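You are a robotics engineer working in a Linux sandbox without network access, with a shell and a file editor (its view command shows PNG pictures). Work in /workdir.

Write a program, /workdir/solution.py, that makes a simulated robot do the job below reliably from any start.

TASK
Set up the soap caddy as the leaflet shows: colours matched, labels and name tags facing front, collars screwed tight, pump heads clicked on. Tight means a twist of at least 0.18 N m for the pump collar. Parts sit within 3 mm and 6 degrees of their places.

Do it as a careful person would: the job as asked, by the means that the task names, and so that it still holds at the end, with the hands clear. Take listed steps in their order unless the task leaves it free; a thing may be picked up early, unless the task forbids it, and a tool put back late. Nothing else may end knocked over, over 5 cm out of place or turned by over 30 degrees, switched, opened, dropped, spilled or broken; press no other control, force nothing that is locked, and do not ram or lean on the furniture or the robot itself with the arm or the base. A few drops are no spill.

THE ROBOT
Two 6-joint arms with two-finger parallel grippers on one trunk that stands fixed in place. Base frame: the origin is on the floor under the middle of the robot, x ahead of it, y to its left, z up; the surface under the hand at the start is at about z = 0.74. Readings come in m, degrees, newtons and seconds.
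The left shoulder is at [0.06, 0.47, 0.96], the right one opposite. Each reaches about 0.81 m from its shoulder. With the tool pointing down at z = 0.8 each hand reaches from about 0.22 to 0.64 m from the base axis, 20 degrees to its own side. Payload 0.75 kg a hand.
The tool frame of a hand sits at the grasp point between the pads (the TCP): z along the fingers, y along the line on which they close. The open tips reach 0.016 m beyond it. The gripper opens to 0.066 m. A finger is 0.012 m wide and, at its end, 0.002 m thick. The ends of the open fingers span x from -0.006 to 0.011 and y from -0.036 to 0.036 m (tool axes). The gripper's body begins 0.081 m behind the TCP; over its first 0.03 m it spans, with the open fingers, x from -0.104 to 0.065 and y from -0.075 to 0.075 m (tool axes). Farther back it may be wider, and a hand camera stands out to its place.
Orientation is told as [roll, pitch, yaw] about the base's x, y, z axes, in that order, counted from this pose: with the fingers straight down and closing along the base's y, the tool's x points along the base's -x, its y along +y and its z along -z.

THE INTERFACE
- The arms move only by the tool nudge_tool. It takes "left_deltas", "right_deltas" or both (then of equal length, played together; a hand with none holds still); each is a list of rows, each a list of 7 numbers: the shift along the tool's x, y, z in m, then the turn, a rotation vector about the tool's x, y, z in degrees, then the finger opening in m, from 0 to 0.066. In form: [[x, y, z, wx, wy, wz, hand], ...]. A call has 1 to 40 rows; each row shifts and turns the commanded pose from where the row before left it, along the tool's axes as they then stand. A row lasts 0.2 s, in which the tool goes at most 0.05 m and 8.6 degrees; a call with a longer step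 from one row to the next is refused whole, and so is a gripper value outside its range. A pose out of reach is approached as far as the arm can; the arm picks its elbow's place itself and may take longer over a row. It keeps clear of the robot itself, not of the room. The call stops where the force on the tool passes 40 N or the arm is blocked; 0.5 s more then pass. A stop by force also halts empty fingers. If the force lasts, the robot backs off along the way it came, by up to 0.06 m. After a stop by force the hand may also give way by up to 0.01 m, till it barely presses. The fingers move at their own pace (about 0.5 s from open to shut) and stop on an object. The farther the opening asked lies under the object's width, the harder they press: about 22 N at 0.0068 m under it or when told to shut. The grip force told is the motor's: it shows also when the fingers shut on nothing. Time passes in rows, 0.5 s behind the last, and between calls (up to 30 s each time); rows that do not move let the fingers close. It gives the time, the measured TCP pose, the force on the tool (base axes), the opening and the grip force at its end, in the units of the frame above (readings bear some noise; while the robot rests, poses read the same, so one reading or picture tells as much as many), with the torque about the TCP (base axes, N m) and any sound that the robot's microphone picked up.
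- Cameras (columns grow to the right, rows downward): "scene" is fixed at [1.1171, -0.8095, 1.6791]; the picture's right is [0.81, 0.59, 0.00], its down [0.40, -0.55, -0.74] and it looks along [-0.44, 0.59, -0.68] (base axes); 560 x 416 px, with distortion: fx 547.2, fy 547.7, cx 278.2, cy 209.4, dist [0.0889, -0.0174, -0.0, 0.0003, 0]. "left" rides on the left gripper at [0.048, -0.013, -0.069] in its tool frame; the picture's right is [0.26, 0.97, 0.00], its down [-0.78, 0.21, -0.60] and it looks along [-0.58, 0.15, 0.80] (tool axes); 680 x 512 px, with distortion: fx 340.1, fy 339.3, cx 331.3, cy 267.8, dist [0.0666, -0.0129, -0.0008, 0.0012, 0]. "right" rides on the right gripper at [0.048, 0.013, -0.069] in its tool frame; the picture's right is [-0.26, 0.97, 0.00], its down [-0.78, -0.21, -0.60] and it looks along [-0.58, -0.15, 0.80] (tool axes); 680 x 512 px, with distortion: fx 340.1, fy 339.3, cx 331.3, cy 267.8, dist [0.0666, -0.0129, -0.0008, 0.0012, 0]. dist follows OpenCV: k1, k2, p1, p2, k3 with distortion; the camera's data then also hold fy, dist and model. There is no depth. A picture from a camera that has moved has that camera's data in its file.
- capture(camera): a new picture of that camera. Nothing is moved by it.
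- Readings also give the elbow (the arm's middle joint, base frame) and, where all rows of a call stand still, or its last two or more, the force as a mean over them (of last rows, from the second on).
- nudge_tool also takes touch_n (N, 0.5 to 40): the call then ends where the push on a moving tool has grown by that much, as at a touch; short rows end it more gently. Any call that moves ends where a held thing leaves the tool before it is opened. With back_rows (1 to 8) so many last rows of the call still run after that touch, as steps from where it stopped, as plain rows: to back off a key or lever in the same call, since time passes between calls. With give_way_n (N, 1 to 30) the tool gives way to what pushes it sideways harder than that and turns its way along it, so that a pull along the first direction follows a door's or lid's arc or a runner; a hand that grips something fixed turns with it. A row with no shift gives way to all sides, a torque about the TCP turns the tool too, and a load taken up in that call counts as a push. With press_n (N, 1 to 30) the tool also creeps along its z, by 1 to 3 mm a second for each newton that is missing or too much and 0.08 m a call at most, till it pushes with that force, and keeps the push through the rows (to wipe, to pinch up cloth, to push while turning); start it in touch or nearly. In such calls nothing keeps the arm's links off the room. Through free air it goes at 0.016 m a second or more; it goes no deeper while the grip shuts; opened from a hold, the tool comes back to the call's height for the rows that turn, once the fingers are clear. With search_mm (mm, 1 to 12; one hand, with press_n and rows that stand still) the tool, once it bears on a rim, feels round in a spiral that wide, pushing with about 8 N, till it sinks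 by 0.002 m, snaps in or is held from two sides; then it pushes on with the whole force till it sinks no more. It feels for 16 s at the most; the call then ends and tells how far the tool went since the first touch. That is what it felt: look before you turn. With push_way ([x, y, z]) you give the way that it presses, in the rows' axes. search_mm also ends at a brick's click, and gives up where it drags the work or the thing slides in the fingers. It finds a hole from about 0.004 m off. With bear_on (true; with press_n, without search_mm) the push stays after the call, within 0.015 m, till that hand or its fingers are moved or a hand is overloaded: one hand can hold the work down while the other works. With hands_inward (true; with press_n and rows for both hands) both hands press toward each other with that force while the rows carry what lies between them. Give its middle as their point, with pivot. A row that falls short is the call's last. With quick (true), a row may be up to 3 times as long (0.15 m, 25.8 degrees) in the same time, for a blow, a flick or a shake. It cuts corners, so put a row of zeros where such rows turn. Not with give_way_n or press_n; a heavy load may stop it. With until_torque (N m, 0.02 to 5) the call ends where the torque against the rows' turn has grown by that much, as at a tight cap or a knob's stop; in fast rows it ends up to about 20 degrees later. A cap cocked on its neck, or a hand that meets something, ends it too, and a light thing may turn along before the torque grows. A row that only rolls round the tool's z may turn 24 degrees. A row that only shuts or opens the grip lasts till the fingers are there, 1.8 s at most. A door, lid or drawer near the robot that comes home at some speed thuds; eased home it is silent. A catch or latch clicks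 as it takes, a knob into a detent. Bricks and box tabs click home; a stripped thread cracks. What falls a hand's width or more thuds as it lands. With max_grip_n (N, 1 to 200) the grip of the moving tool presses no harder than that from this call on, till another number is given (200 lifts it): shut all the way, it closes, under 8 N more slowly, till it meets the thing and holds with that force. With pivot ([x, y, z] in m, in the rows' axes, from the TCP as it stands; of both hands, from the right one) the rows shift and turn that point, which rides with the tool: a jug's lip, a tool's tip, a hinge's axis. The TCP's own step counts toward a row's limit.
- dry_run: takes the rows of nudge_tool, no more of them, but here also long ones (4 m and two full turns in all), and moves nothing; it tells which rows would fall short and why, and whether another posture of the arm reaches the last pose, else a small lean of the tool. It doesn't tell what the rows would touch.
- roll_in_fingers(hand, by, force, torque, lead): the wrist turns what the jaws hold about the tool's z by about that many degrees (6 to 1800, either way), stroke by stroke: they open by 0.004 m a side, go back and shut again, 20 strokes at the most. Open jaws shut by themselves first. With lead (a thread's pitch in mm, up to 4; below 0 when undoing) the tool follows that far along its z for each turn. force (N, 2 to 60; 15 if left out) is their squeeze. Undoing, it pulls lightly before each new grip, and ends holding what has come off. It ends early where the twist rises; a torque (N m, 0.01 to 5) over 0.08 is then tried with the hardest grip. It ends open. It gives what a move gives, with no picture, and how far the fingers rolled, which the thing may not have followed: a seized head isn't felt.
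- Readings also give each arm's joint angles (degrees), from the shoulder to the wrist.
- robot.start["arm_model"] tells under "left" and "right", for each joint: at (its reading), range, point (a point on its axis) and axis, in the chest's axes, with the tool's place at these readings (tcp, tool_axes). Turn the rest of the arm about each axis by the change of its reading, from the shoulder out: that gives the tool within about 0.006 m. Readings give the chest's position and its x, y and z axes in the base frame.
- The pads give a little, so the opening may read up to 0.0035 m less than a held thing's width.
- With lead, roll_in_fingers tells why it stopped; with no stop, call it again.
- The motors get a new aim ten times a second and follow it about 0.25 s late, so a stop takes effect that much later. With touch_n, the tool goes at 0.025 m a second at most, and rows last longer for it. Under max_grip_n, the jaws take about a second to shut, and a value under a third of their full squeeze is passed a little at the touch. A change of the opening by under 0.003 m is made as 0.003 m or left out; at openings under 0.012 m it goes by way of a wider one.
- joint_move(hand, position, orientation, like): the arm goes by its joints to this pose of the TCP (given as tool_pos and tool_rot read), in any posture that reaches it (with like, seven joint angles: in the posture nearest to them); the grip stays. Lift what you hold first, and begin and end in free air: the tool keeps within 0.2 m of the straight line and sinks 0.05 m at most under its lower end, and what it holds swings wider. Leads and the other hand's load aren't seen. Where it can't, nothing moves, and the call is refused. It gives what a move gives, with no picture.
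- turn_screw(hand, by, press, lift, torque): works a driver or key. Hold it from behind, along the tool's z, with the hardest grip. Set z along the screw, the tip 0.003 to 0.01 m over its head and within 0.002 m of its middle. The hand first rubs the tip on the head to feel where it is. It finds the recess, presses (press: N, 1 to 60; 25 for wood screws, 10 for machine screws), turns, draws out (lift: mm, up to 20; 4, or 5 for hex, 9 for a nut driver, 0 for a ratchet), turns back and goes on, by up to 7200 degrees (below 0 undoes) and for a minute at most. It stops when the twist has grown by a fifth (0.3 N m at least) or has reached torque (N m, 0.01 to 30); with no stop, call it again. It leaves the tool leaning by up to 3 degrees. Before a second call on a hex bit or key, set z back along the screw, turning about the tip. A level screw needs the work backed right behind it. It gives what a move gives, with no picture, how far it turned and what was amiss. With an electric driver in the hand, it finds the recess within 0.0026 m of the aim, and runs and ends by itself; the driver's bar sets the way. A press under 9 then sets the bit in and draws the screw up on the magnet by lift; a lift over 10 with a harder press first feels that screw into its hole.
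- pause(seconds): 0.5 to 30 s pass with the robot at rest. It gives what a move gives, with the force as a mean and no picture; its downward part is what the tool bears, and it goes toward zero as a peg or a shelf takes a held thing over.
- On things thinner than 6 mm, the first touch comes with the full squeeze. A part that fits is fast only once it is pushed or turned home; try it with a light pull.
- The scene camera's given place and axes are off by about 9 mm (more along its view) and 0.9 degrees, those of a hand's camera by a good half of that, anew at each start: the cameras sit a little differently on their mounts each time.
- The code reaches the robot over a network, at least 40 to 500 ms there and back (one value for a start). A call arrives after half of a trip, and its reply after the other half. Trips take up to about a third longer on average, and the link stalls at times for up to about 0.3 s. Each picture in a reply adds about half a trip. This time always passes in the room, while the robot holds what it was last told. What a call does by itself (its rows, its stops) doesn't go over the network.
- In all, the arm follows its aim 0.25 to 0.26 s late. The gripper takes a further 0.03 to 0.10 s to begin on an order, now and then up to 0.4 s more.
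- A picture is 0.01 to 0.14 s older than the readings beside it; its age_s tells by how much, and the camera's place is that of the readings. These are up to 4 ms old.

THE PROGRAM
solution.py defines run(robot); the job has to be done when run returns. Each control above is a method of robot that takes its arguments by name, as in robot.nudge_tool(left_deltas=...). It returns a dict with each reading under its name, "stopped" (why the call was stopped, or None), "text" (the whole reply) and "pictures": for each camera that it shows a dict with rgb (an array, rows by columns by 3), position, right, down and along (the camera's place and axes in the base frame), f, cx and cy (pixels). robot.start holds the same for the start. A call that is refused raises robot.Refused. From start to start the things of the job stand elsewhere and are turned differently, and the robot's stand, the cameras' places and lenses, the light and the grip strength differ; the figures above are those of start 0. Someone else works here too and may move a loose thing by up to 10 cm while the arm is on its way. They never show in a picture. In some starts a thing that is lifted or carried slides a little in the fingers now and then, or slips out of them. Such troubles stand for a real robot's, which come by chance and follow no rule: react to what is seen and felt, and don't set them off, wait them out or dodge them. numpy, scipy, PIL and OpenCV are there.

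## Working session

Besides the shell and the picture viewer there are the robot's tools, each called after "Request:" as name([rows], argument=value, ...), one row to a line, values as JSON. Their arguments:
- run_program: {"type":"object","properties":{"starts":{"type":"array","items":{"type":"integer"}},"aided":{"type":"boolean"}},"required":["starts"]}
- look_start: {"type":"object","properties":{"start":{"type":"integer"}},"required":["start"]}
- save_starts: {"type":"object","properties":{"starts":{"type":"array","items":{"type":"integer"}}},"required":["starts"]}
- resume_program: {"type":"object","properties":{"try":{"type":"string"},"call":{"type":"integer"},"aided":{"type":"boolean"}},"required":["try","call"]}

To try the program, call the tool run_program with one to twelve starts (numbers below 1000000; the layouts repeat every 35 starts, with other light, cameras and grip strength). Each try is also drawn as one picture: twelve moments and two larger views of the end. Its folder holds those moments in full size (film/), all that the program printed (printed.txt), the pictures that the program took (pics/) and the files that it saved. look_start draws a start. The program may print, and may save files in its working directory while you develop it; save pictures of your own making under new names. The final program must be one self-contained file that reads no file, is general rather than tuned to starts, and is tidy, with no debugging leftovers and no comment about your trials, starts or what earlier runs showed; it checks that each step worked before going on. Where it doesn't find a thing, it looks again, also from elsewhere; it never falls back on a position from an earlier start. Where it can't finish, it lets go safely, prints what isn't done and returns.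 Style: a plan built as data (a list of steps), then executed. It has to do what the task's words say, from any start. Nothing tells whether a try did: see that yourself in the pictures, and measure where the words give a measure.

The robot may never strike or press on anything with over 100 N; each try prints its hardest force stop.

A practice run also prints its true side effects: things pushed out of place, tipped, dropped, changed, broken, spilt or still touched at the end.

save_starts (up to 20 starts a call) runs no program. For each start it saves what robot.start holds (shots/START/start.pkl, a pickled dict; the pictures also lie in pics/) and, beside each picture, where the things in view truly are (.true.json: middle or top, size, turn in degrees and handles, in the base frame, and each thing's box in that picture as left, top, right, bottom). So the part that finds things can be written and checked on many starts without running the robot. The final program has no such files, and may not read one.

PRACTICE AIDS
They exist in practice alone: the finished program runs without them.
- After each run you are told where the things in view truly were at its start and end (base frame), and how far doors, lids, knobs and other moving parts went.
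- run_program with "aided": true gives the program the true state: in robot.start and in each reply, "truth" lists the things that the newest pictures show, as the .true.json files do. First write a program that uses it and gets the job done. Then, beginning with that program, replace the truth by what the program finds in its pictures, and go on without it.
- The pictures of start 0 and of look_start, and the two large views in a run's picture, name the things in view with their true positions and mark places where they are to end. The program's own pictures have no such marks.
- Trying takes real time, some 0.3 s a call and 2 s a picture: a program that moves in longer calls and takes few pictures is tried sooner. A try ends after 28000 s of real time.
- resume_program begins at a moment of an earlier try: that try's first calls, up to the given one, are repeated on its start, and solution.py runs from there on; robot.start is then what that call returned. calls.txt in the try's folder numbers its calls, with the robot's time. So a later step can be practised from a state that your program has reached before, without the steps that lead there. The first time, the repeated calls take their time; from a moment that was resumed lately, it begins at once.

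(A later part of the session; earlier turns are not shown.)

```bash
cd /workdir; for r in runs/074_start* runs/075_start*; do awk '/STEP 33/{f=1} f' $r/log.txt | grep -a -B1 -A3 "clip:0" | cut -c1-170 | sed "s|^|$(basename $r) |"; done; python3 fin.py tmp/final.py
```

```text
074_start303 STEP 33 see that the purple lock clip is still on call 975 t 1766.3 cpu 285
074_start303    look 291 locate tool [ 0.35  0.18 -0.25  0.05 -0.05  0.12] l caddy:0.90 orange clip:0.10 0.6s
074_start303    confirm purple clip [-0.26 -0.08 -0.    0.    0.   -0.18] truth-belief [-0.03 -0.76 -0.4 ] FINE B(-51.7,108.0) c(-0.7,-0.7,124 y0) TRUE c(2,0,2d) c(-1,0,-16d) c(-1,-1,
074_start303 SAVED s34 call 979
074_start303 STEP 34 see that the orange lock clip is still on call 979 t 1770.8 cpu 285
074_start303 --
074_start303 == tap orange clip [0. 1. 0.] 0.4 right lean 23 az 227 down w0 cost 0.51
074_start303    look 293 sighted tool [ 0.23  0.27  0.03  0.06 -0.08 -0.  ] r caddy:0.90 teal clip:0.47 0.4s
074_start303    look 294 tap tool [-0.14  0.11 -0.17 -0.    0.01  0.  ] r caddy:0.88 0.6s
074_start303       tapped 52.099999999999994 51.7 FINE B(-54.6,36.0) c(-1.3,0.2,124 y-16) h(-0.3,0.2,138 y2)
074_start303       tapped 49.05 48.7 FINE B(-54.6,36.0) c(-1.3,0.2,124 y-16) h(-0.3,0.2,138 y2)
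074_start304 STEP 34 see that the orange lock clip is still on call 959 t 1778.9 cpu 247
074_start304    look 296 locate tool [ 0.16  0.12  0.24  0.08 -0.06  0.  ] l caddy:0.85 teal clip:0.28 0.6s
074_start304    confirm orange clip [ 0.3  -0.12 -0.    0.    0.   -0.28] truth-belief [ 0.09  0.29 -0.43] FINE B(-58.2,-18.8) c(0.3,0.2,124 y0) h(0.7,-0.5,138 y0) TRUE c(-1,-0,11d) c
074_start304 SAVED s35 call 963
074_start304 STEP 35 see that the teal lock clip is still on call 963 t 1782.7 cpu 247
075_start312 STEP 34 see that the orange lock clip is still on call 1134 t 2022.8 cpu 346
075_start312    look 353 locate tool [ 0.23  0.12  0.13 -0.   -0.06 -0.01] l caddy:0.73 purple clip:0.42 0.7s
075_start312    confirm orange clip [ 0.88  0.72 -0.    0.    0.   -0.29] truth-belief [-0.12  0.1  -0.26] FINE B(-46.3,-39.9) c(0.3,0.9,124 y0) h(-0.3,1.0,138 y-1) TRUE c(0,-0,1d) c(
075_start312 SAVED s35 call 1138
075_start312 STEP 35 see that the teal lock clip is still on call 1138 t 2026.5 cpu 347
075_start313 STEP 34 see that the orange lock clip is still on call 1225 t 2240.5 cpu 409
075_start313    look 390 locate tool [-0.3  -0.37 -0.21  0.06 -0.1  -0.16] l caddy:0.93 purple clip:0.33 0.7s
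075_start313    confirm orange clip [ 0.17 -0.06 -0.   -0.01 -0.    1.7 ] truth-belief [-0.15  0.82 -0.3 ] FINE B(-50.0,0.0) c(0.3,0.4,124 y3) h(0.7,0.5,138 y0) TRUE c(0,0,-4d) c(0,0,
075_start313 SAVED s35 call 1229
075_start313 STEP 35 see that the teal lock clip is still on call 1229 t 2244.9 cpu 410
075_start315 STEP 34 see that the orange lock clip is still on call 1002 t 2177.6 cpu 280
075_start315    look 312 locate tool [ 0.57  0.27  0.16  0.11 -0.12 -0.06] r caddy:0.80 teal clip:0.20 1.0s
075_start315    confirm orange clip [ 0.55  0.02 -0.   -0.    0.    1.11] truth-belief [-1.9   0.48  0.06] FINE B(-44.0,0.0) c(0.3,0.1,124 y0) h(0.7,0.0,138 y1) TRUE c(1,0,8d) c(0,0,0
075_start315 SAVED s35 call 1006
075_start315 STEP 35 see that the teal lock clip is still on call 1006 t 2184.8 cpu 282
075_start317 == tap teal clip [0. 1. 0.] 0.4 right lean 34 az 231 down w0 cost 0.85
075_start317    look 317 sighted tool [-0.02  0.2   0.05  0.03  0.01 -0.09] r caddy:0.93 teal clip:0.50 0.4s
075_start317    look 318 tap tool [-0.24 -0.04  0.16 -0.06  0.04 -0.  ] r caddy:0.90 0.4s
075_start317       tapped 49.599999999999994 49.9 FINE B(-30.0,-98.0) c(0.3,0.6,124 y-6) h(0.7,0.5,138 y1)
075_start317       tapped 46.55 47.1 FINE B(-30.0,-98.0) c(0.3,0.6,124 y-6) h(0.7,0.5,138 y1)
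075_start317 --
075_start317 == tap teal clip [0. 1. 0.] 0.8 right lean 34 az 232 down w0 cost 0.80
075_start317    look 320 sighted tool [-0.17 -0.02  0.21 -0.    0.03 -0.06] r caddy:0.91 teal clip:0.47 0.4s
075_start317    look 321 tap tool [ 0.08 -0.02 -0.09 -0.03 -0.02 -0.02] r caddy:0.90 head:0.45 0.5s
075_start317       tapped 51.54999999999999 51.9 FINE B(-30.0,-98.0) c(0.3,0.4,124 y-4) h(0.7,0.5,138 y1)
075_start317       tapped 48.49999999999999 49.099999999999994 FINE B(-30.0,-98.0) c(0.3,0.4,124 y-4) h(0.7,0.5,138 y1)
075_start321 STEP 34 see that the orange lock clip is still on call 973 t 1824.2 cpu 252
075_start321    look 305 locate tool [ 0.27  0.24 -0.03  0.03 -0.13  0.13] r caddy:0.84 teal clip:0.07 1.0s
075_start321    confirm orange clip [ 0.44  0.53  0.   -0.01 -0.    1.46] truth-belief [ 0.2   0.43 -0.33] FINE B(-53.1,-41.1) c(0.4,0.2,124 y2) h(-0.2,0.4,138 y2) TRUE c(1,1,14d) c(0
075_start321 SAVED s35 call 977
075_start321 STEP 35 see that the teal lock clip is still on call 977 t 1829.7 cpu 254
075_start321 --
075_start321    look 307 sighted tool [-0.12  0.08  0.08 -0.05 -0.03  0.06] r caddy:0.91 0.3s
075_start321    look 308 tap tool [ 0.25 -0.13 -0.05 -0.03 -0.04  0.09] r caddy:0.96 teal clip:0.48 0.2s
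075_start321       tapped 59.849999999999994 59.8 FINE B(-50.5,-112.3) c(0.7,0.8,124 y14) h(0.8,0.6,138 y1)
075_start321       tapped 56.8 56.800000000000004 FINE B(-50.5,-112.3) c(0.7,0.8,124 y14) h(0.8,0.6,138 y1)
075_start321       tapped 53.75 53.699999999999996 FINE B(-50.5,-112.3) c(0.6,0.0,124 y12) h(0.8,0.6,138 y1)
never read: []
undefined: set()
2508 lines; long: []
```

```bash
cd /workdir; python3 fin.py; python3 -c "import solution"; grep -n "print(\|open(\|dbg\|truth" solution.py; cp solution.py tmp/final_v1.py
```

```text
never read: []
undefined: set()
2508 lines; long: []
2462:                print(f"Could not {step.text}: {trouble}.")
2464:                    print("Not done:", "; ".join(later.text for later in plan[number:]))
2505:        print("Nothing is done: the trays with the parts were not found.")
```

Request:
run_program(starts=[1000,1001,1002,1003,1004,1005,1006,1007,1008,1009,1010,1011])

```text
start 1000: the program ran to its end; ended at 1811 s after 954 calls; force stops 0; side effects: none; picture: runs/076_start1000/film.png
truly, at the start (base frame, m): square pump bottle middle [0.477, -0.249, 0.803], turned 98.0 degrees; name tag middle [0.572, -0.164, 0.762], turned 89.0 degrees; dip tube pump middle [0.459, 0.259, 0.819], turned 90.0 degrees; lock clip middle [0.653, -0.335, 0.75], turned 89.0 degrees; square pump bottle middle [0.477, -0.164, 0.803], turned 84.0 degrees; name tag middle [0.571, -0.334, 0.762], turned 89.0 degrees; dip tube pump middle [0.459, 0.331, 0.819], turned 90.0 degrees; lock clip middle [0.654, -0.25, 0.75], turned 89.0 degrees; square pump bottle middle [0.476, -0.334, 0.803], turned 93.0 degrees; name tag middle [0.572, -0.249, 0.762], turned 89.0 degrees; dip tube pump middle [0.46, 0.403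, 0.819], turned 90.0 degrees; lock clip middle [0.654, -0.165, 0.75], turned 90.0 degrees; pump collar middle [0.556, 0.246, 0.752], turned 90.0 degrees; press-on pump head middle [0.649, 0.248, 0.754], turned 105.0 degrees; pump collar middle [0.567, 0.324, 0.752], turned -85.0 degrees; press-on pump head middle [0.65, 0.328, 0.754], turned 80.0 degrees
truly, at the end (base frame, m): square pump bottle middle [0.472, -0.061, 0.807], turned 89.0 degrees; name tag middle [0.517, -0.061, 0.778], turned 90.0 degrees; lock clip middle [0.479, -0.061, 0.878], turned 92.0 degrees; square pump bottle middle [0.472, 0.011, 0.807], turned 90.0 degrees; name tag middle [0.517, 0.011, 0.778], turned 90.0 degrees; dip tube pump middle [0.472, 0.011, 0.827], turned -30.0 degrees; lock clip middle [0.48, 0.012, 0.878], turned 89.0 degrees; square pump bottle middle [0.472, 0.084, 0.807], turned 90.0 degrees; name tag middle [0.517, 0.083, 0.778], turned 90.0 degrees; lock clip middle [0.478, 0.084, 0.878], turned 89.0 degrees; pump collar middle [0.472, -0.061, 0.864], turned -44.0 degrees; press-on pump head middle [0.486, -0.061, 0.896], turned 89.0 degrees; pump collar middle [0.472, 0.011, 0.864], turned -37.0 degrees; press-on pump head middle [0.486, 0.011, 0.896], turned 90.0 degrees; pump collar middle [0.472, 0.084, 0.864], turned 78.0 degrees; press-on pump head middle [0.485, 0.084, 0.896], turned 90.0 degrees

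start 1001: the program ran to its end; ended at 1922 s after 988 calls; force stops 0; side effects: none; picture: runs/076_start1001/film.png
truly, at the start (base frame, m): square pump bottle middle [0.491, -0.312, 0.803], turned 99.0 degrees; name tag middle [0.585, -0.226, 0.762], turned 91.0 degrees; dip tube pump middle [0.462, 0.195, 0.819], turned 91.0 degrees; lock clip middle [0.669, -0.395, 0.75], turned 91.0 degrees; square pump bottle middle [0.49, -0.227, 0.803], turned 85.0 degrees; name tag middle [0.587, -0.396, 0.762], turned 91.0 degrees; dip tube pump middle [0.461, 0.267, 0.819], turned 91.0 degrees; lock clip middle [0.668, -0.31, 0.75], turned 91.0 degrees; square pump bottle middle [0.492, -0.397, 0.803], turned 95.0 degrees; name tag middle [0.586, -0.311, 0.762], turned 91.0 degrees; dip tube pump middle [0.46, 0.339, 0.819], turned 91.0 degrees; lock clip middle [0.667, -0.225, 0.75], turned 91.0 degrees; pump collar middle [0.559, 0.184, 0.752], turned 91.0 degrees; press-on pump head middle [0.652, 0.188, 0.754], turned 106.0 degrees; pump collar middle [0.558, 0.269, 0.752], turned 91.0 degrees; press-on pump head middle [0.617, 0.278, 0.754], turned -94.0 degrees
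truly, at the end (base frame, m): square pump bottle middle [0.473, -0.096, 0.807], turned 92.0 degrees; name tag middle [0.518, -0.095, 0.778], turned 92.0 degrees; lock clip middle [0.48, -0.095, 0.878], turned 92.0 degrees; square pump bottle middle [0.471, -0.024, 0.807], turned 92.0 degrees; name tag middle [0.516, -0.024, 0.778], turned 91.0 degrees; lock clip middle [0.479, -0.024, 0.878], turned 89.0 degrees; square pump bottle middle [0.469, 0.047, 0.807], turned 92.0 degrees; name tag middle [0.514, 0.049, 0.778], turned 92.0 degrees; dip tube pump middle [0.469, 0.046, 0.827], turned -57.0 degrees; lock clip middle [0.477, 0.047, 0.878], turned 90.0 degrees; pump collar middle [0.473, -0.096, 0.864], turned -70.0 degrees; press-on pump head middle [0.486, -0.096, 0.896], turned 90.0 degrees; pump collar middle [0.471, -0.024, 0.864], turned -36.0 degrees; press-on pump head middle [0.485, -0.023, 0.896], turned 92.0 degrees; pump collar middle [0.469, 0.047, 0.864], turned 78.0 degrees; press-on pump head middle [0.482, 0.047, 0.896], turned 91.0 degrees

start 1002: the program ran to its end; ended at 2184 s after 1146 calls; force stops 0; side effects: none; picture: runs/076_start1002/film.png
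truly, at the start (base frame, m): square pump bottle middle [0.481, -0.15, 0.803], turned 98.0 degrees; name tag middle [0.576, -0.065, 0.762], turned 90.0 degrees; dip tube pump middle [0.461, 0.358, 0.819], turned 90.0 degrees; lock clip middle [0.658, -0.235, 0.75], turned 90.0 degrees; square pump bottle middle [0.481, -0.065, 0.803], turned 84.0 degrees; name tag middle [0.576, -0.235, 0.762], turned 90.0 degrees; dip tube pump middle [0.461, 0.43, 0.819], turned 90.0 degrees; lock clip middle [0.658, -0.15, 0.75], turned 90.0 degrees; square pump bottle middle [0.481, -0.235, 0.803], turned 94.0 degrees; name tag middle [0.576, -0.15, 0.762], turned 90.0 degrees; dip tube pump middle [0.461, 0.502, 0.819], turned 90.0 degrees; lock clip middle [0.658, -0.065, 0.75], turned 90.0 degrees; pump collar middle [0.558, 0.345, 0.752], turned 90.0 degrees; press-on pump head middle [0.651, 0.348, 0.754], turned 105.0 degrees; pump collar middle [0.558, 0.43, 0.752], turned 90.0 degrees; press-on pump head middle [0.651, 0.427, 0.754], turned 80.0 degrees
truly, at the end (base frame, m): square pump bottle middle [0.472, 0.069, 0.807], turned 92.0 degrees; name tag middle [0.517, 0.071, 0.778], turned 93.0 degrees; lock clip middle [0.479, 0.069, 0.878], turned 94.0 degrees; square pump bottle middle [0.469, 0.141, 0.807], turned 92.0 degrees; name tag middle [0.514, 0.143, 0.778], turned 92.0 degrees; lock clip middle [0.476, 0.14, 0.878], turned 92.0 degrees; square pump bottle middle [0.466, 0.213, 0.807], turned 92.0 degrees; name tag middle [0.51, 0.214, 0.778], turned 92.0 degrees; lock clip middle [0.473, 0.214, 0.878], turned 91.0 degrees; pump collar middle [0.472, 0.069, 0.864], turned -7.0 degrees; press-on pump head middle [0.486, 0.068, 0.896], turned 91.0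 degrees; pump collar middle [0.469, 0.141, 0.864], turned 82.0 degrees; press-on pump head middle [0.482, 0.141, 0.896], turned 90.0 degrees; pump collar middle [0.466, 0.213, 0.864], turned -132.0 degrees; press-on pump head middle [0.479, 0.214, 0.896], turned 92.0 degrees; yellow pyjama top middle [0.577, -0.404, 0.775], its own corners (two of the hem, then the upper outer ends) [[0.649, -0.406, 0.742], [0.591, -0.407, 0.741], [0.536, -0.315, 0.744], [0.64, -0.467, 0.741]], the middle of its top edge [0.478, -0.384, 0.742], 19% lying open

start 1003: the program ran to its end; ended at 1627 s after 872 calls; force stops 0; side effects: none; picture: runs/076_start1003/film.png
truly, at the start (base frame, m): square pump bottle middle [0.48, -0.362, 0.803], turned 98.0 degrees; name tag middle [0.575, -0.278, 0.762], turned 90.0 degrees; dip tube pump middle [0.459, 0.146, 0.819], turned 90.0 degrees; lock clip middle [0.657, -0.448, 0.75], turned 90.0 degrees; square pump bottle middle [0.48, -0.277, 0.803], turned 84.0 degrees; name tag middle [0.575, -0.448, 0.762], turned 90.0 degrees; dip tube pump middle [0.459, 0.218, 0.819], turned 90.0 degrees; lock clip middle [0.657, -0.363, 0.75], turned 90.0 degrees; square pump bottle middle [0.48, -0.447, 0.803], turned 94.0 degrees; name tag middle [0.575, -0.363, 0.762], turned 90.0 degrees; dip tube pump middle [0.459, 0.29, 0.819], turned 90.0 degrees; lock clip middle [0.657, -0.278, 0.75], turned 90.0 degrees; pump collar middle [0.556, 0.133, 0.752], turned 90.0 degrees; press-on pump head middle [0.649, 0.136, 0.754], turned 105.0 degrees; pump collar middle [0.556, 0.218, 0.752], turned 90.0 degrees; press-on pump head middle [0.65, 0.215, 0.754], turned 80.0 degrees
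truly, at the end (base frame, m): square pump bottle middle [0.471, -0.107, 0.807], turned 90.0 degrees; name tag middle [0.516, -0.106, 0.778], turned 90.0 degrees; lock clip middle [0.478, -0.105, 0.878], turned 92.0 degrees; square pump bottle middle [0.471, -0.035, 0.807], turned 90.0 degrees; name tag middle [0.515, -0.035, 0.778], turned 90.0 degrees; lock clip middle [0.479, -0.035, 0.878], turned 90.0 degrees; square pump bottle middle [0.471, 0.038, 0.807], turned 90.0 degrees; name tag middle [0.516, 0.037, 0.778], turned 90.0 degrees; lock clip middle [0.478, 0.038, 0.878], turned 93.0 degrees; pump collar middle [0.471, -0.107, 0.864], turned -73.0 degrees; press-on pump head middle [0.484, -0.106, 0.896], turned 90.0 degrees; pump collar middle [0.471, -0.035, 0.864], turned -43.0 degrees; press-on pump head middle [0.484, -0.035, 0.896], turned 88.0 degrees; pump collar middle [0.471, 0.038, 0.864], turned 77.0 degrees; press-on pump head middle [0.485, 0.037, 0.896], turned 89.0 degrees; yellow pyjama top middle [0.576, -0.604, 0.775], its own corners (two of the hem, then the upper outer ends) [[0.649, -0.606, 0.742], [0.59, -0.607, 0.741], [0.536, -0.515, 0.744], [0.64, -0.667, 0.741]], the middle of its top edge [0.478, -0.584, 0.742], 19% lying open

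start 1004: the program ran to its end; ended at 1571 s after 858 calls; force stops 0; side effects: none; picture: runs/076_start1004/film.png
truly, at the start (base frame, m): square pump bottle middle [0.476, -0.253, 0.803], turned 99.0 degrees; name tag middle [0.57, -0.167, 0.762], turned 91.0 degrees; dip tube pump middle [0.449, 0.255, 0.819], turned 91.0 degrees; lock clip middle [0.654, -0.336, 0.75], turned 91.0 degrees; square pump bottle middle [0.475, -0.168, 0.803], turned 85.0 degrees; name tag middle [0.572, -0.337, 0.762], turned 91.0 degrees; dip tube pump middle [0.448, 0.327, 0.819], turned 91.0 degrees; lock clip middle [0.653, -0.251, 0.75], turned 91.0 degrees; square pump bottle middle [0.477, -0.338, 0.803], turned 95.0 degrees; name tag middle [0.571, -0.252, 0.762], turned 91.0 degrees; dip tube pump middle [0.447, 0.399, 0.819], turned 91.0 degrees; lock clip middle [0.652, -0.166, 0.75], turned 91.0 degrees; pump collar middle [0.546, 0.243, 0.752], turned 91.0 degrees; press-on pump head middle [0.639, 0.247, 0.754], turned 106.0 degrees; pump collar middle [0.545, 0.328, 0.752], turned 91.0 degrees; press-on pump head middle [0.632, 0.313, 0.754], turned 96.0 degrees
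truly, at the end (base frame, m): square pump bottle middle [0.473, -0.07, 0.807], turned 87.0 degrees; name tag middle [0.518, -0.072, 0.778], turned 87.0 degrees; square pump bottle middle [0.475, 0.002, 0.807], turned 88.0 degrees; name tag middle [0.52, 0.0, 0.778], turned 88.0 degrees; lock clip middle [0.483, 0.002, 0.878], turned 89.0 degrees; square pump bottle middle [0.478, 0.073, 0.807], turned 88.0 degrees; name tag middle [0.523, 0.072, 0.778], turned 88.0 degrees; dip tube pump middle [0.478, 0.073, 0.827], turned -29.0 degrees; lock clip middle [0.485, 0.074, 0.878], turned 90.0 degrees; pump collar middle [0.473, -0.07, 0.864], turned -44.0 degrees; press-on pump head middle [0.486, -0.071, 0.896], turned 87.0 degrees; pump collar middle [0.475, 0.002, 0.864], turned 104.0 degrees; press-on pump head middle [0.488, 0.001, 0.896], turned 88.0 degrees; pump collar middle [0.478, 0.073, 0.864], turned 79.0 degrees; press-on pump head middle [0.492, 0.073, 0.896], turned 87.0 degrees; yellow pyjama top middle [0.577, -0.504, 0.775], its own corners (two of the hem, then the upper outer ends) [[0.649, -0.506, 0.742], [0.59, -0.507, 0.741], [0.536, -0.415, 0.744], [0.64, -0.567, 0.741]], the middle of its top edge [0.478, -0.484, 0.742], 19% lying open

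start 1005: the program ran to its end; ended at 2033 s after 943 calls; force stops 0; side effects: none; picture: runs/076_start1005/film.png
truly, at the start (base frame, m): square pump bottle middle [0.485, -0.259, 0.803], turned 98.0 degrees; name tag middle [0.58, -0.173, 0.762], turned 90.0 degrees; dip tube pump middle [0.46, 0.249, 0.819], turned 90.0 degrees; lock clip middle [0.663, -0.343, 0.75], turned 90.0 degrees; square pump bottle middle [0.485, -0.174, 0.803], turned 84.0 degrees; name tag middle [0.581, -0.343, 0.762], turned 90.0 degrees; dip tube pump middle [0.46, 0.321, 0.819], turned 90.0 degrees; lock clip middle [0.662, -0.258, 0.75], turned 90.0 degrees; square pump bottle middle [0.486, -0.344, 0.803], turned 94.0 degrees; name tag middle [0.58, -0.258, 0.762], turned 90.0 degrees; dip tube pump middle [0.459, 0.393, 0.819], turned 90.0 degrees; lock clip middle [0.662, -0.173, 0.75], turned 90.0 degrees; pump collar middle [0.557, 0.237, 0.752], turned 90.0 degrees; press-on pump head middle [0.651, 0.241, 0.754], turned 105.0 degrees; pump collar middle [0.557, 0.322, 0.752], turned 90.0 degrees; press-on pump head middle [0.65, 0.32, 0.754], turned 80.0 degrees
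truly, at the end (base frame, m): square pump bottle middle [0.472, -0.081, 0.807], turned 91.0 degrees; name tag middle [0.517, -0.081, 0.778], turned 89.0 degrees; lock clip middle [0.48, -0.081, 0.878], turned 91.0 degrees; square pump bottle middle [0.472, -0.009, 0.807], turned 90.0 degrees; name tag middle [0.517, -0.009, 0.778], turned 90.0 degrees; lock clip middle [0.48, -0.009, 0.878], turned 90.0 degrees; square pump bottle middle [0.473, 0.063, 0.807], turned 89.0 degrees; name tag middle [0.518, 0.063, 0.778], turned 90.0 degrees; dip tube pump middle [0.473, 0.063, 0.827], turned -27.0 degrees; lock clip middle [0.481, 0.063, 0.878], turned 89.0 degrees; pump collar middle [0.472, -0.081, 0.864], turned 136.0 degrees; press-on pump head middle [0.486, -0.081, 0.896], turned 89.0 degrees; pump collar middle [0.472, -0.009, 0.864], turned 104.0 degrees; press-on pump head middle [0.487, -0.009, 0.896], turned 89.0 degrees; pump collar middle [0.473, 0.063, 0.864], turned 78.0 degrees; press-on pump head middle [0.486, 0.063, 0.896], turned 91.0 degrees

start 1006: the program ran to its end; ended at 1965 s after 1065 calls; force stops 0; side effects: none; picture: runs/076_start1006/film.png
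truly, at the start (base frame, m): square pump bottle middle [0.49, -0.256, 0.803], turned 100.0 degrees; name tag middle [0.582, -0.168, 0.762], turned 92.0 degrees; dip tube pump middle [0.452, 0.251, 0.819], turned 92.0 degrees; lock clip middle [0.669, -0.335, 0.75], turned 92.0 degrees; square pump bottle middle [0.487, -0.171, 0.803], turned 86.0 degrees; name tag middle [0.587, -0.338, 0.762], turned 92.0 degrees; dip tube pump middle [0.449, 0.323, 0.819], turned 92.0 degrees; lock clip middle [0.667, -0.25, 0.75], turned 92.0 degrees; square pump bottle middle [0.492, -0.341, 0.803], turned 96.0 degrees; name tag middle [0.585, -0.253, 0.762], turned 92.0 degrees; dip tube pump middle [0.447, 0.395, 0.819], turned 92.0 degrees; lock clip middle [0.664, -0.165, 0.75], turned 92.0 degrees; pump collar middle [0.549, 0.241, 0.752], turned 92.0 degrees; press-on pump head middle [0.642, 0.248, 0.754], turned 107.0 degrees; pump collar middle [0.546, 0.326, 0.752], turned 92.0 degrees; press-on pump head middle [0.615, 0.336, 0.754], turned 77.0 degrees
truly, at the end (base frame, m): square pump bottle middle [0.471, -0.044, 0.807], turned 94.0 degrees; name tag middle [0.516, -0.041, 0.778], turned 93.0 degrees; lock clip middle [0.478, -0.044, 0.878], turned 94.0 degrees; square pump bottle middle [0.467, 0.028, 0.807], turned 92.0 degrees; name tag middle [0.512, 0.031, 0.778], turned 93.0 degrees; dip tube pump middle [0.468, 0.028, 0.827], turned -58.0 degrees; lock clip middle [0.474, 0.029, 0.878], turned 95.0 degrees; square pump bottle middle [0.464, 0.1, 0.807], turned 93.0 degrees; name tag middle [0.509, 0.102, 0.778], turned 93.0 degrees; dip tube pump middle [0.464, 0.099, 0.827], turned -53.0 degrees; lock clip middle [0.47, 0.1, 0.878], turned 94.0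 degrees; pump collar middle [0.471, -0.044, 0.864], turned -60.0 degrees; press-on pump head middle [0.485, -0.043, 0.896], turned 93.0 degrees; pump collar middle [0.467, 0.028, 0.864], turned -10.0 degrees; press-on pump head middle [0.481, 0.029, 0.896], turned 93.0 degrees; pump collar middle [0.464, 0.1, 0.864], turned 85.0 degrees

start 1007: the program ran to its end; ended at 1645 s after 906 calls; force stops 0; side effects: none; picture: runs/076_start1007/film.png
truly, at the start (base frame, m): square pump bottle middle [0.467, -0.245, 0.803], turned 97.0 degrees; name tag middle [0.563, -0.161, 0.762], turned 89.0 degrees; dip tube pump middle [0.452, 0.263, 0.819], turned 89.0 degrees; lock clip middle [0.643, -0.332, 0.75], turned 89.0 degrees; square pump bottle middle [0.468, -0.16, 0.803], turned 83.0 degrees; name tag middle [0.561, -0.331, 0.762], turned 89.0 degrees; dip tube pump middle [0.453, 0.335, 0.819], turned 89.0 degrees; lock clip middle [0.644, -0.247, 0.75], turned 89.0 degrees; square pump bottle middle [0.466, -0.33, 0.803], turned 93.0 degrees; name tag middle [0.562, -0.246, 0.762], turned 89.0 degrees; dip tube pump middle [0.454, 0.407, 0.819], turned 89.0 degrees; lock clip middle [0.645, -0.162, 0.75], turned 89.0 degrees; pump collar middle [0.549, 0.249, 0.752], turned 89.0 degrees; press-on pump head middle [0.642, 0.251, 0.754], turned 104.0 degrees; pump collar middle [0.55, 0.334, 0.752], turned 89.0 degrees; press-on pump head middle [0.643, 0.33, 0.754], turned 79.0 degrees
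truly, at the end (base frame, m): square pump bottle middle [0.456, -0.061, 0.807], turned 89.0 degrees; name tag middle [0.501, -0.061, 0.778], turned 89.0 degrees; lock clip middle [0.463, -0.06, 0.878], turned 90.0 degrees; square pump bottle middle [0.456, 0.011, 0.807], turned 89.0 degrees; name tag middle [0.501, 0.011, 0.778], turned 90.0 degrees; lock clip middle [0.463, 0.01, 0.878], turned 89.0 degrees; square pump bottle middle [0.457, 0.084, 0.807], turned 90.0 degrees; name tag middle [0.501, 0.083, 0.778], turned 90.0 degrees; dip tube pump middle [0.457, 0.083, 0.827], turned -147.0 degrees; lock clip middle [0.463, 0.084, 0.878], turned 90.0 degrees; pump collar middle [0.456, -0.061, 0.864], turned -41.0 degrees; press-on pump head middle [0.469, -0.061, 0.896], turned 88.0 degrees; pump collar middle [0.456, 0.011, 0.864], turned -13.0 degrees; press-on pump head middle [0.47, 0.011, 0.896], turned 90.0 degrees; pump collar middle [0.457, 0.084, 0.864], turned 80.0 degrees; press-on pump head middle [0.47, 0.084, 0.896], turned 91.0 degrees

start 1008: the program ran to its end; ended at 1751 s after 825 calls; force stops 0; side effects: none; picture: runs/076_start1008/film.png
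truly, at the start (base frame, m): square pump bottle middle [0.497, -0.167, 0.803], turned 99.0 degrees; name tag middle [0.59, -0.08, 0.762], turned 91.0 degrees; dip tube pump middle [0.461, 0.34, 0.819], turned 92.0 degrees; lock clip middle [0.676, -0.248, 0.75], turned 91.0 degrees; square pump bottle middle [0.495, -0.082, 0.803], turned 85.0 degrees; name tag middle [0.594, -0.25, 0.762], turned 91.0 degrees; dip tube pump middle [0.46, 0.412, 0.819], turned 92.0 degrees; lock clip middle [0.674, -0.163, 0.75], turned 91.0 degrees; square pump bottle middle [0.499, -0.252, 0.803], turned 96.0 degrees; name tag middle [0.592, -0.165, 0.762], turned 91.0 degrees; dip tube pump middle [0.458, 0.484, 0.819], turned 92.0 degrees; lock clip middle [0.672, -0.078, 0.75], turned 91.0 degrees; pump collar middle [0.559, 0.33, 0.752], turned 92.0 degrees; press-on pump head middle [0.652, 0.336, 0.754], turned 107.0 degrees; pump collar middle [0.557, 0.415, 0.752], turned 92.0 degrees; press-on pump head middle [0.65, 0.415, 0.754], turned 82.0 degrees
truly, at the end (base frame, m): square pump bottle middle [0.476, 0.018, 0.807], turned 94.0 degrees; name tag middle [0.522, 0.022, 0.778], turned 94.0 degrees; dip tube pump middle [0.476, 0.018, 0.827], turned 155.0 degrees; lock clip middle [0.676, -0.248, 0.75], turned 91.0 degrees; square pump bottle middle [0.471, 0.09, 0.807], turned 93.0 degrees; name tag middle [0.516, 0.093, 0.778], turned 94.0 degrees; dip tube pump middle [0.471, 0.09, 0.827], turned -89.0 degrees; lock clip middle [0.673, -0.164, 0.75], turned 91.0 degrees; square pump bottle middle [0.467, 0.162, 0.807], turned 93.0 degrees; name tag middle [0.512, 0.164, 0.778], turned 94.0 degrees; dip tube pump middle [0.466, 0.162, 0.827], turned -86.0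 degrees; lock clip middle [0.683, -0.068, 0.75], turned 124.0 degrees; pump collar middle [0.476, 0.018, 0.864], turned -69.0 degrees; press-on pump head middle [0.651, 0.336, 0.754], turned 107.0 degrees; pump collar middle [0.471, 0.09, 0.864], turned 26.0 degrees; press-on pump head middle [0.649, 0.415, 0.754], turned 82.0 degrees
Could not slide the purple lock clip on: the purple clip cannot be brought to its place.
Not done: slide the purple lock clip on; slide the orange lock clip on; slide the teal lock clip on; see that the teal lock clip sits right; click a head onto the teal bottle; see that the orange lock clip sits right; click a head onto the orange bottle; see that the purple lock clip sits right; click a head onto the purple bottle; see that the teal bottle's head faces front; see that the orange bottle's head faces front; see that the purple bottle's head faces front; see that the purple lock clip is still on; see that the orange lock clip is still on; see that the teal lock clip is still on; take the hands away

start 1009: the program ran to its end; ended at 1988 s after 1059 calls; force stops 0; side effects: none; picture: runs/076_start1009/film.png
truly, at the start (base frame, m): square pump bottle middle [0.441, -0.164, 0.803], turned 99.0 degrees; name tag middle [0.535, -0.078, 0.762], turned 91.0 degrees; dip tube pump middle [0.411, 0.343, 0.819], turned 91.0 degrees; lock clip middle [0.62, -0.246, 0.75], turned 91.0 degrees; square pump bottle middle [0.44, -0.079, 0.803], turned 85.0 degrees; name tag middle [0.538, -0.248, 0.762], turned 91.0 degrees; dip tube pump middle [0.41, 0.415, 0.819], turned 91.0 degrees; lock clip middle [0.619, -0.161, 0.75], turned 91.0 degrees; square pump bottle middle [0.443, -0.249, 0.803], turned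 95.0 degrees; name tag middle [0.537, -0.163, 0.762], turned 91.0 degrees; dip tube pump middle [0.409, 0.487, 0.819], turned 91.0 degrees; lock clip middle [0.617, -0.076, 0.75], turned 91.0 degrees; pump collar middle [0.508, 0.332, 0.752], turned 91.0 degrees; press-on pump head middle [0.601, 0.337, 0.754], turned 106.0 degrees; pump collar middle [0.507, 0.417, 0.752], turned 91.0 degrees; press-on pump head middle [0.6, 0.416, 0.754], turned 81.0 degrees
truly, at the end (base frame, m): square pump bottle middle [0.428, 0.019, 0.807], turned 94.0 degrees; name tag middle [0.474, 0.022, 0.778], turned 94.0 degrees; lock clip middle [0.434, 0.02, 0.878], turned 94.0 degrees; square pump bottle middle [0.423, 0.091, 0.807], turned 94.0 degrees; name tag middle [0.468, 0.094, 0.778], turned 94.0 degrees; dip tube pump middle [0.424, 0.091, 0.827], turned -146.0 degrees; lock clip middle [0.431, 0.092, 0.878], turned 96.0 degrees; square pump bottle middle [0.418, 0.163, 0.807], turned 94.0 degrees; name tag middle [0.464, 0.165, 0.778], turned 94.0 degrees; lock clip middle [0.425, 0.162, 0.878], turned 93.0 degrees; pump collar middle [0.428, 0.019, 0.864], turned 81.0 degrees; press-on pump head middle [0.441, 0.02, 0.896], turned 93.0 degrees; pump collar middle [0.423, 0.091, 0.864], turned 24.0 degrees; press-on pump head middle [0.437, 0.091, 0.896], turned 92.0 degrees; pump collar middle [0.418, 0.163, 0.864], turned -157.0 degrees; press-on pump head middle [0.432, 0.164, 0.896], turned 93.0 degrees

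start 1010: the program ran to its end; ended at 2163 s after 906 calls; force stops 0; side effects: none; picture: runs/076_start1010/film.png
truly, at the start (base frame, m): square pump bottle middle [0.471, -0.143, 0.803], turned 97.0 degrees; name tag middle [0.568, -0.06, 0.762], turned 89.0 degrees; dip tube pump middle [0.459, 0.365, 0.819], turned 89.0 degrees; lock clip middle [0.647, -0.232, 0.75], turned 89.0 degrees; square pump bottle middle [0.473, -0.058, 0.803], turned 83.0 degrees; name tag middle [0.565, -0.23, 0.762], turned 89.0 degrees; dip tube pump middle [0.461, 0.437, 0.819], turned 89.0 degrees; lock clip middle [0.648, -0.147, 0.75], turned 89.0 degrees; square pump bottle middle [0.47, -0.228, 0.803], turned 93.0 degrees; name tag middle [0.566, -0.145, 0.762], turned 89.0 degrees; dip tube pump middle [0.462, 0.509, 0.819], turned 89.0 degrees; lock clip middle [0.65, -0.062, 0.75], turned 89.0 degrees; pump collar middle [0.556, 0.35, 0.752], turned 89.0 degrees; press-on pump head middle [0.649, 0.352, 0.754], turned 104.0 degrees; pump collar middle [0.558, 0.435, 0.752], turned 89.0 degrees; press-on pump head middle [0.651, 0.431, 0.754], turned 79.0 degrees
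truly, at the end (base frame, m): square pump bottle middle [0.462, 0.092, 0.807], turned 88.0 degrees; name tag middle [0.507, 0.09, 0.778], turned 88.0 degrees; dip tube pump middle [0.462, 0.092, 0.827], turned -151.0 degrees; lock clip middle [0.646, -0.232, 0.75], turned 89.0 degrees; square pump bottle middle [0.464, 0.164, 0.807], turned 88.0 degrees; name tag middle [0.509, 0.163, 0.778], turned 88.0 degrees; dip tube pump middle [0.463, 0.164, 0.827], turned -151.0 degrees; lock clip middle [0.648, -0.147, 0.75], turned 89.0 degrees; square pump bottle middle [0.466, 0.236, 0.807], turned 88.0 degrees; name tag middle [0.511, 0.234, 0.778], turned 88.0 degrees; dip tube pump middle [0.466, 0.236, 0.827], turned -152.0 degrees; lock clip middle [0.553, 0.174, 0.746], turned -5.0 degrees; pump collar middle [0.462, 0.092, 0.864], turned 77.0 degrees; press-on pump head middle [0.65, 0.352, 0.754], turned 104.0 degrees; pump collar middle [0.464, 0.164, 0.864], turned 15.0 degrees; press-on pump head middle [0.652, 0.431, 0.754], turned 79.0 degrees
Could not slide the purple lock clip on: the purple clip cannot be brought to its place.
Not done: slide the purple lock clip on; slide the orange lock clip on; slide the teal lock clip on; see that the teal lock clip sits right; click a head onto the teal bottle; see that the orange lock clip sits right; click a head onto the orange bottle; see that the purple lock clip sits right; click a head onto the purple bottle; see that the teal bottle's head faces front; see that the orange bottle's head faces front; see that the purple bottle's head faces front; see that the purple lock clip is still on; see that the orange lock clip is still on; see that the teal lock clip is still on; take the hands away

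start 1011: the program ran to its end; ended at 2606 s after 1240 calls; force stops 0; side effects: none; picture: runs/076_start1011/film.png
truly, at the start (base frame, m): square pump bottle middle [0.541, -0.264, 0.803], turned 100.0 degrees; name tag middle [0.633, -0.176, 0.762], turned 92.0 degrees; dip tube pump middle [0.502, 0.243, 0.819], turned 92.0 degrees; lock clip middle [0.721, -0.343, 0.75], turned 92.0 degrees; square pump bottle middle [0.538, -0.179, 0.803], turned 86.0 degrees; name tag middle [0.639, -0.346, 0.762], turned 92.0 degrees; dip tube pump middle [0.5, 0.315, 0.819], turned 92.0 degrees; lock clip middle [0.718, -0.258, 0.75], turned 92.0 degrees; square pump bottle middle [0.544, -0.349, 0.803], turned 96.0 degrees; name tag middle [0.636, -0.261, 0.762], turned 92.0 degrees; dip tube pump middle [0.497, 0.387, 0.819], turned 92.0 degrees; lock clip middle [0.715, -0.173, 0.75], turned 92.0 degrees; pump collar middle [0.6, 0.233, 0.752], turned 92.0 degrees; press-on pump head middle [0.693, 0.24, 0.754], turned 107.0 degrees; pump collar middle [0.602, 0.338, 0.752], turned -97.0 degrees; press-on pump head middle [0.69, 0.319, 0.754], turned 82.0 degrees
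truly, at the end (base frame, m): square pump bottle middle [0.524, -0.044, 0.807], turned 92.0 degrees; name tag middle [0.568, -0.041, 0.778], turned 92.0 degrees; lock clip middle [0.532, -0.043, 0.878], turned 92.0 degrees; square pump bottle middle [0.52, 0.029, 0.807], turned 92.0 degrees; name tag middle [0.566, 0.03, 0.778], turned 92.0 degrees; lock clip middle [0.527, 0.028, 0.878], turned 91.0 degrees; square pump bottle middle [0.517, 0.101, 0.807], turned 92.0 degrees; name tag middle [0.562, 0.103, 0.778], turned 92.0 degrees; dip tube pump middle [0.517, 0.1, 0.827], turned -55.0 degrees; lock clip middle [0.524, 0.101, 0.878], turned 96.0 degrees; pump collar middle [0.524, -0.044, 0.864], turned -41.0 degrees; press-on pump head middle [0.538, -0.043, 0.896], turned 92.0 degrees; pump collar middle [0.52, 0.029, 0.864], turned 131.0 degrees; press-on pump head middle [0.534, 0.029, 0.896], turned 92.0 degrees; pump collar middle [0.517, 0.101, 0.864], turned 143.0 degrees; press-on pump head middle [0.531, 0.101, 0.896], turned 91.0 degrees
```

```bash
cd /workdir; ls runs/076_start1008 runs/076_start1008/film; ls runs/076_start1008/pics | tail -30; tail -70 runs/076_start1008/calls.txt | cut -c1-200
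```

```text
runs/076_start1008:
calls.txt
film
film.png
pics
printed.txt
solution.py

runs/076_start1008/film:
00_0s.png
01_98s.png
02_141s.png
03_200s.png
04_292s.png
05_415s.png
06_518s.png
07_744s.png
08_928s.png
09_1280s.png
10_1498s.png
11_1751s.png
815_left.json
815_left.png
826_left.json
826_left.png
831_right.json
831_right.png
833_right.json
833_right.png
835_right.json
835_right.png
842_right.json
842_right.png
844_right.json
844_right.png
848_right.json
848_right.png
850_right.json
850_right.png
853_right.json
853_right.png
860_right.json
860_right.png
862_right.json
862_right.png
864_right.json
864_right.png
866_right.json
866_right.png
868_right.json
868_right.png
756 1622.4 s nudge_tool
757 1623.7 s nudge_tool
758 1624.7 s nudge_tool
759 1625.8 s nudge_tool
760 1626.8 s nudge_tool
761 1627.7 s joint_move
762 1628.8 s nudge_tool
763 1637.6 s nudge_tool
764 1638.7 s nudge_tool
765 1638.8 s capture
766 1640.6 s nudge_tool
767 1641.9 s nudge_tool
768 1643.1 s nudge_tool
769 1644.2 s nudge_tool
770 1645.2 s nudge_tool
771 1646.3 s nudge_tool
772 1647.3 s nudge_tool
773 1648.2 s joint_move
774 1649.3 s nudge_tool
775 1651.4 s nudge_tool
776 1651.6 s capture
777 1661.7 s nudge_tool
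778 1670.4 s nudge_tool
779 1671.5 s nudge_tool
780 1671.6 s capture
781 1673.0 s nudge_tool
782 1673.1 s capture
783 1674.7 s nudge_tool
784 1674.9 s capture
785 1676.0 s nudge_tool
786 1676.9 s joint_move
787 1678.0 s nudge_tool
788 1680.0 s nudge_tool
789 1680.9 s joint_move
790 1685.6 s nudge_tool
791 1685.7 s capture
792 1691.4 s nudge_tool
793 1691.5 s capture
794 1698.1 s nudge_tool
795 1706.7 s nudge_tool
796 1707.6 s nudge_tool
797 1707.7 s capture
798 1709.1 s nudge_tool
799 1709.2 s capture
800 1711.0 s nudge_tool
801 1712.0 s nudge_tool
802 1712.2 s capture
803 1713.3 s nudge_tool
804 1714.2 s joint_move
805 1715.2 s nudge_tool
806 1717.1 s nudge_tool
807 1718.0 s joint_move
808 1721.8 s nudge_tool
809 1722.0 s capture
810 1726.0 s nudge_tool
811 1726.2 s capture
812 1728.7 s nudge_tool
813 1728.8 s capture
814 1731.7 s nudge_tool
815 1731.9 s capture
816 1735.1 s nudge_tool
817 1735.2 s capture
818 1738.4 s joint_move
819 1739.2 s joint_move
820 1740.4 s joint_move
821 1741.3 s joint_move
822 1742.5 s joint_move
823 1743.3 s joint_move
824 1749.8 s nudge_tool
825 1750.8 s nudge_tool
```

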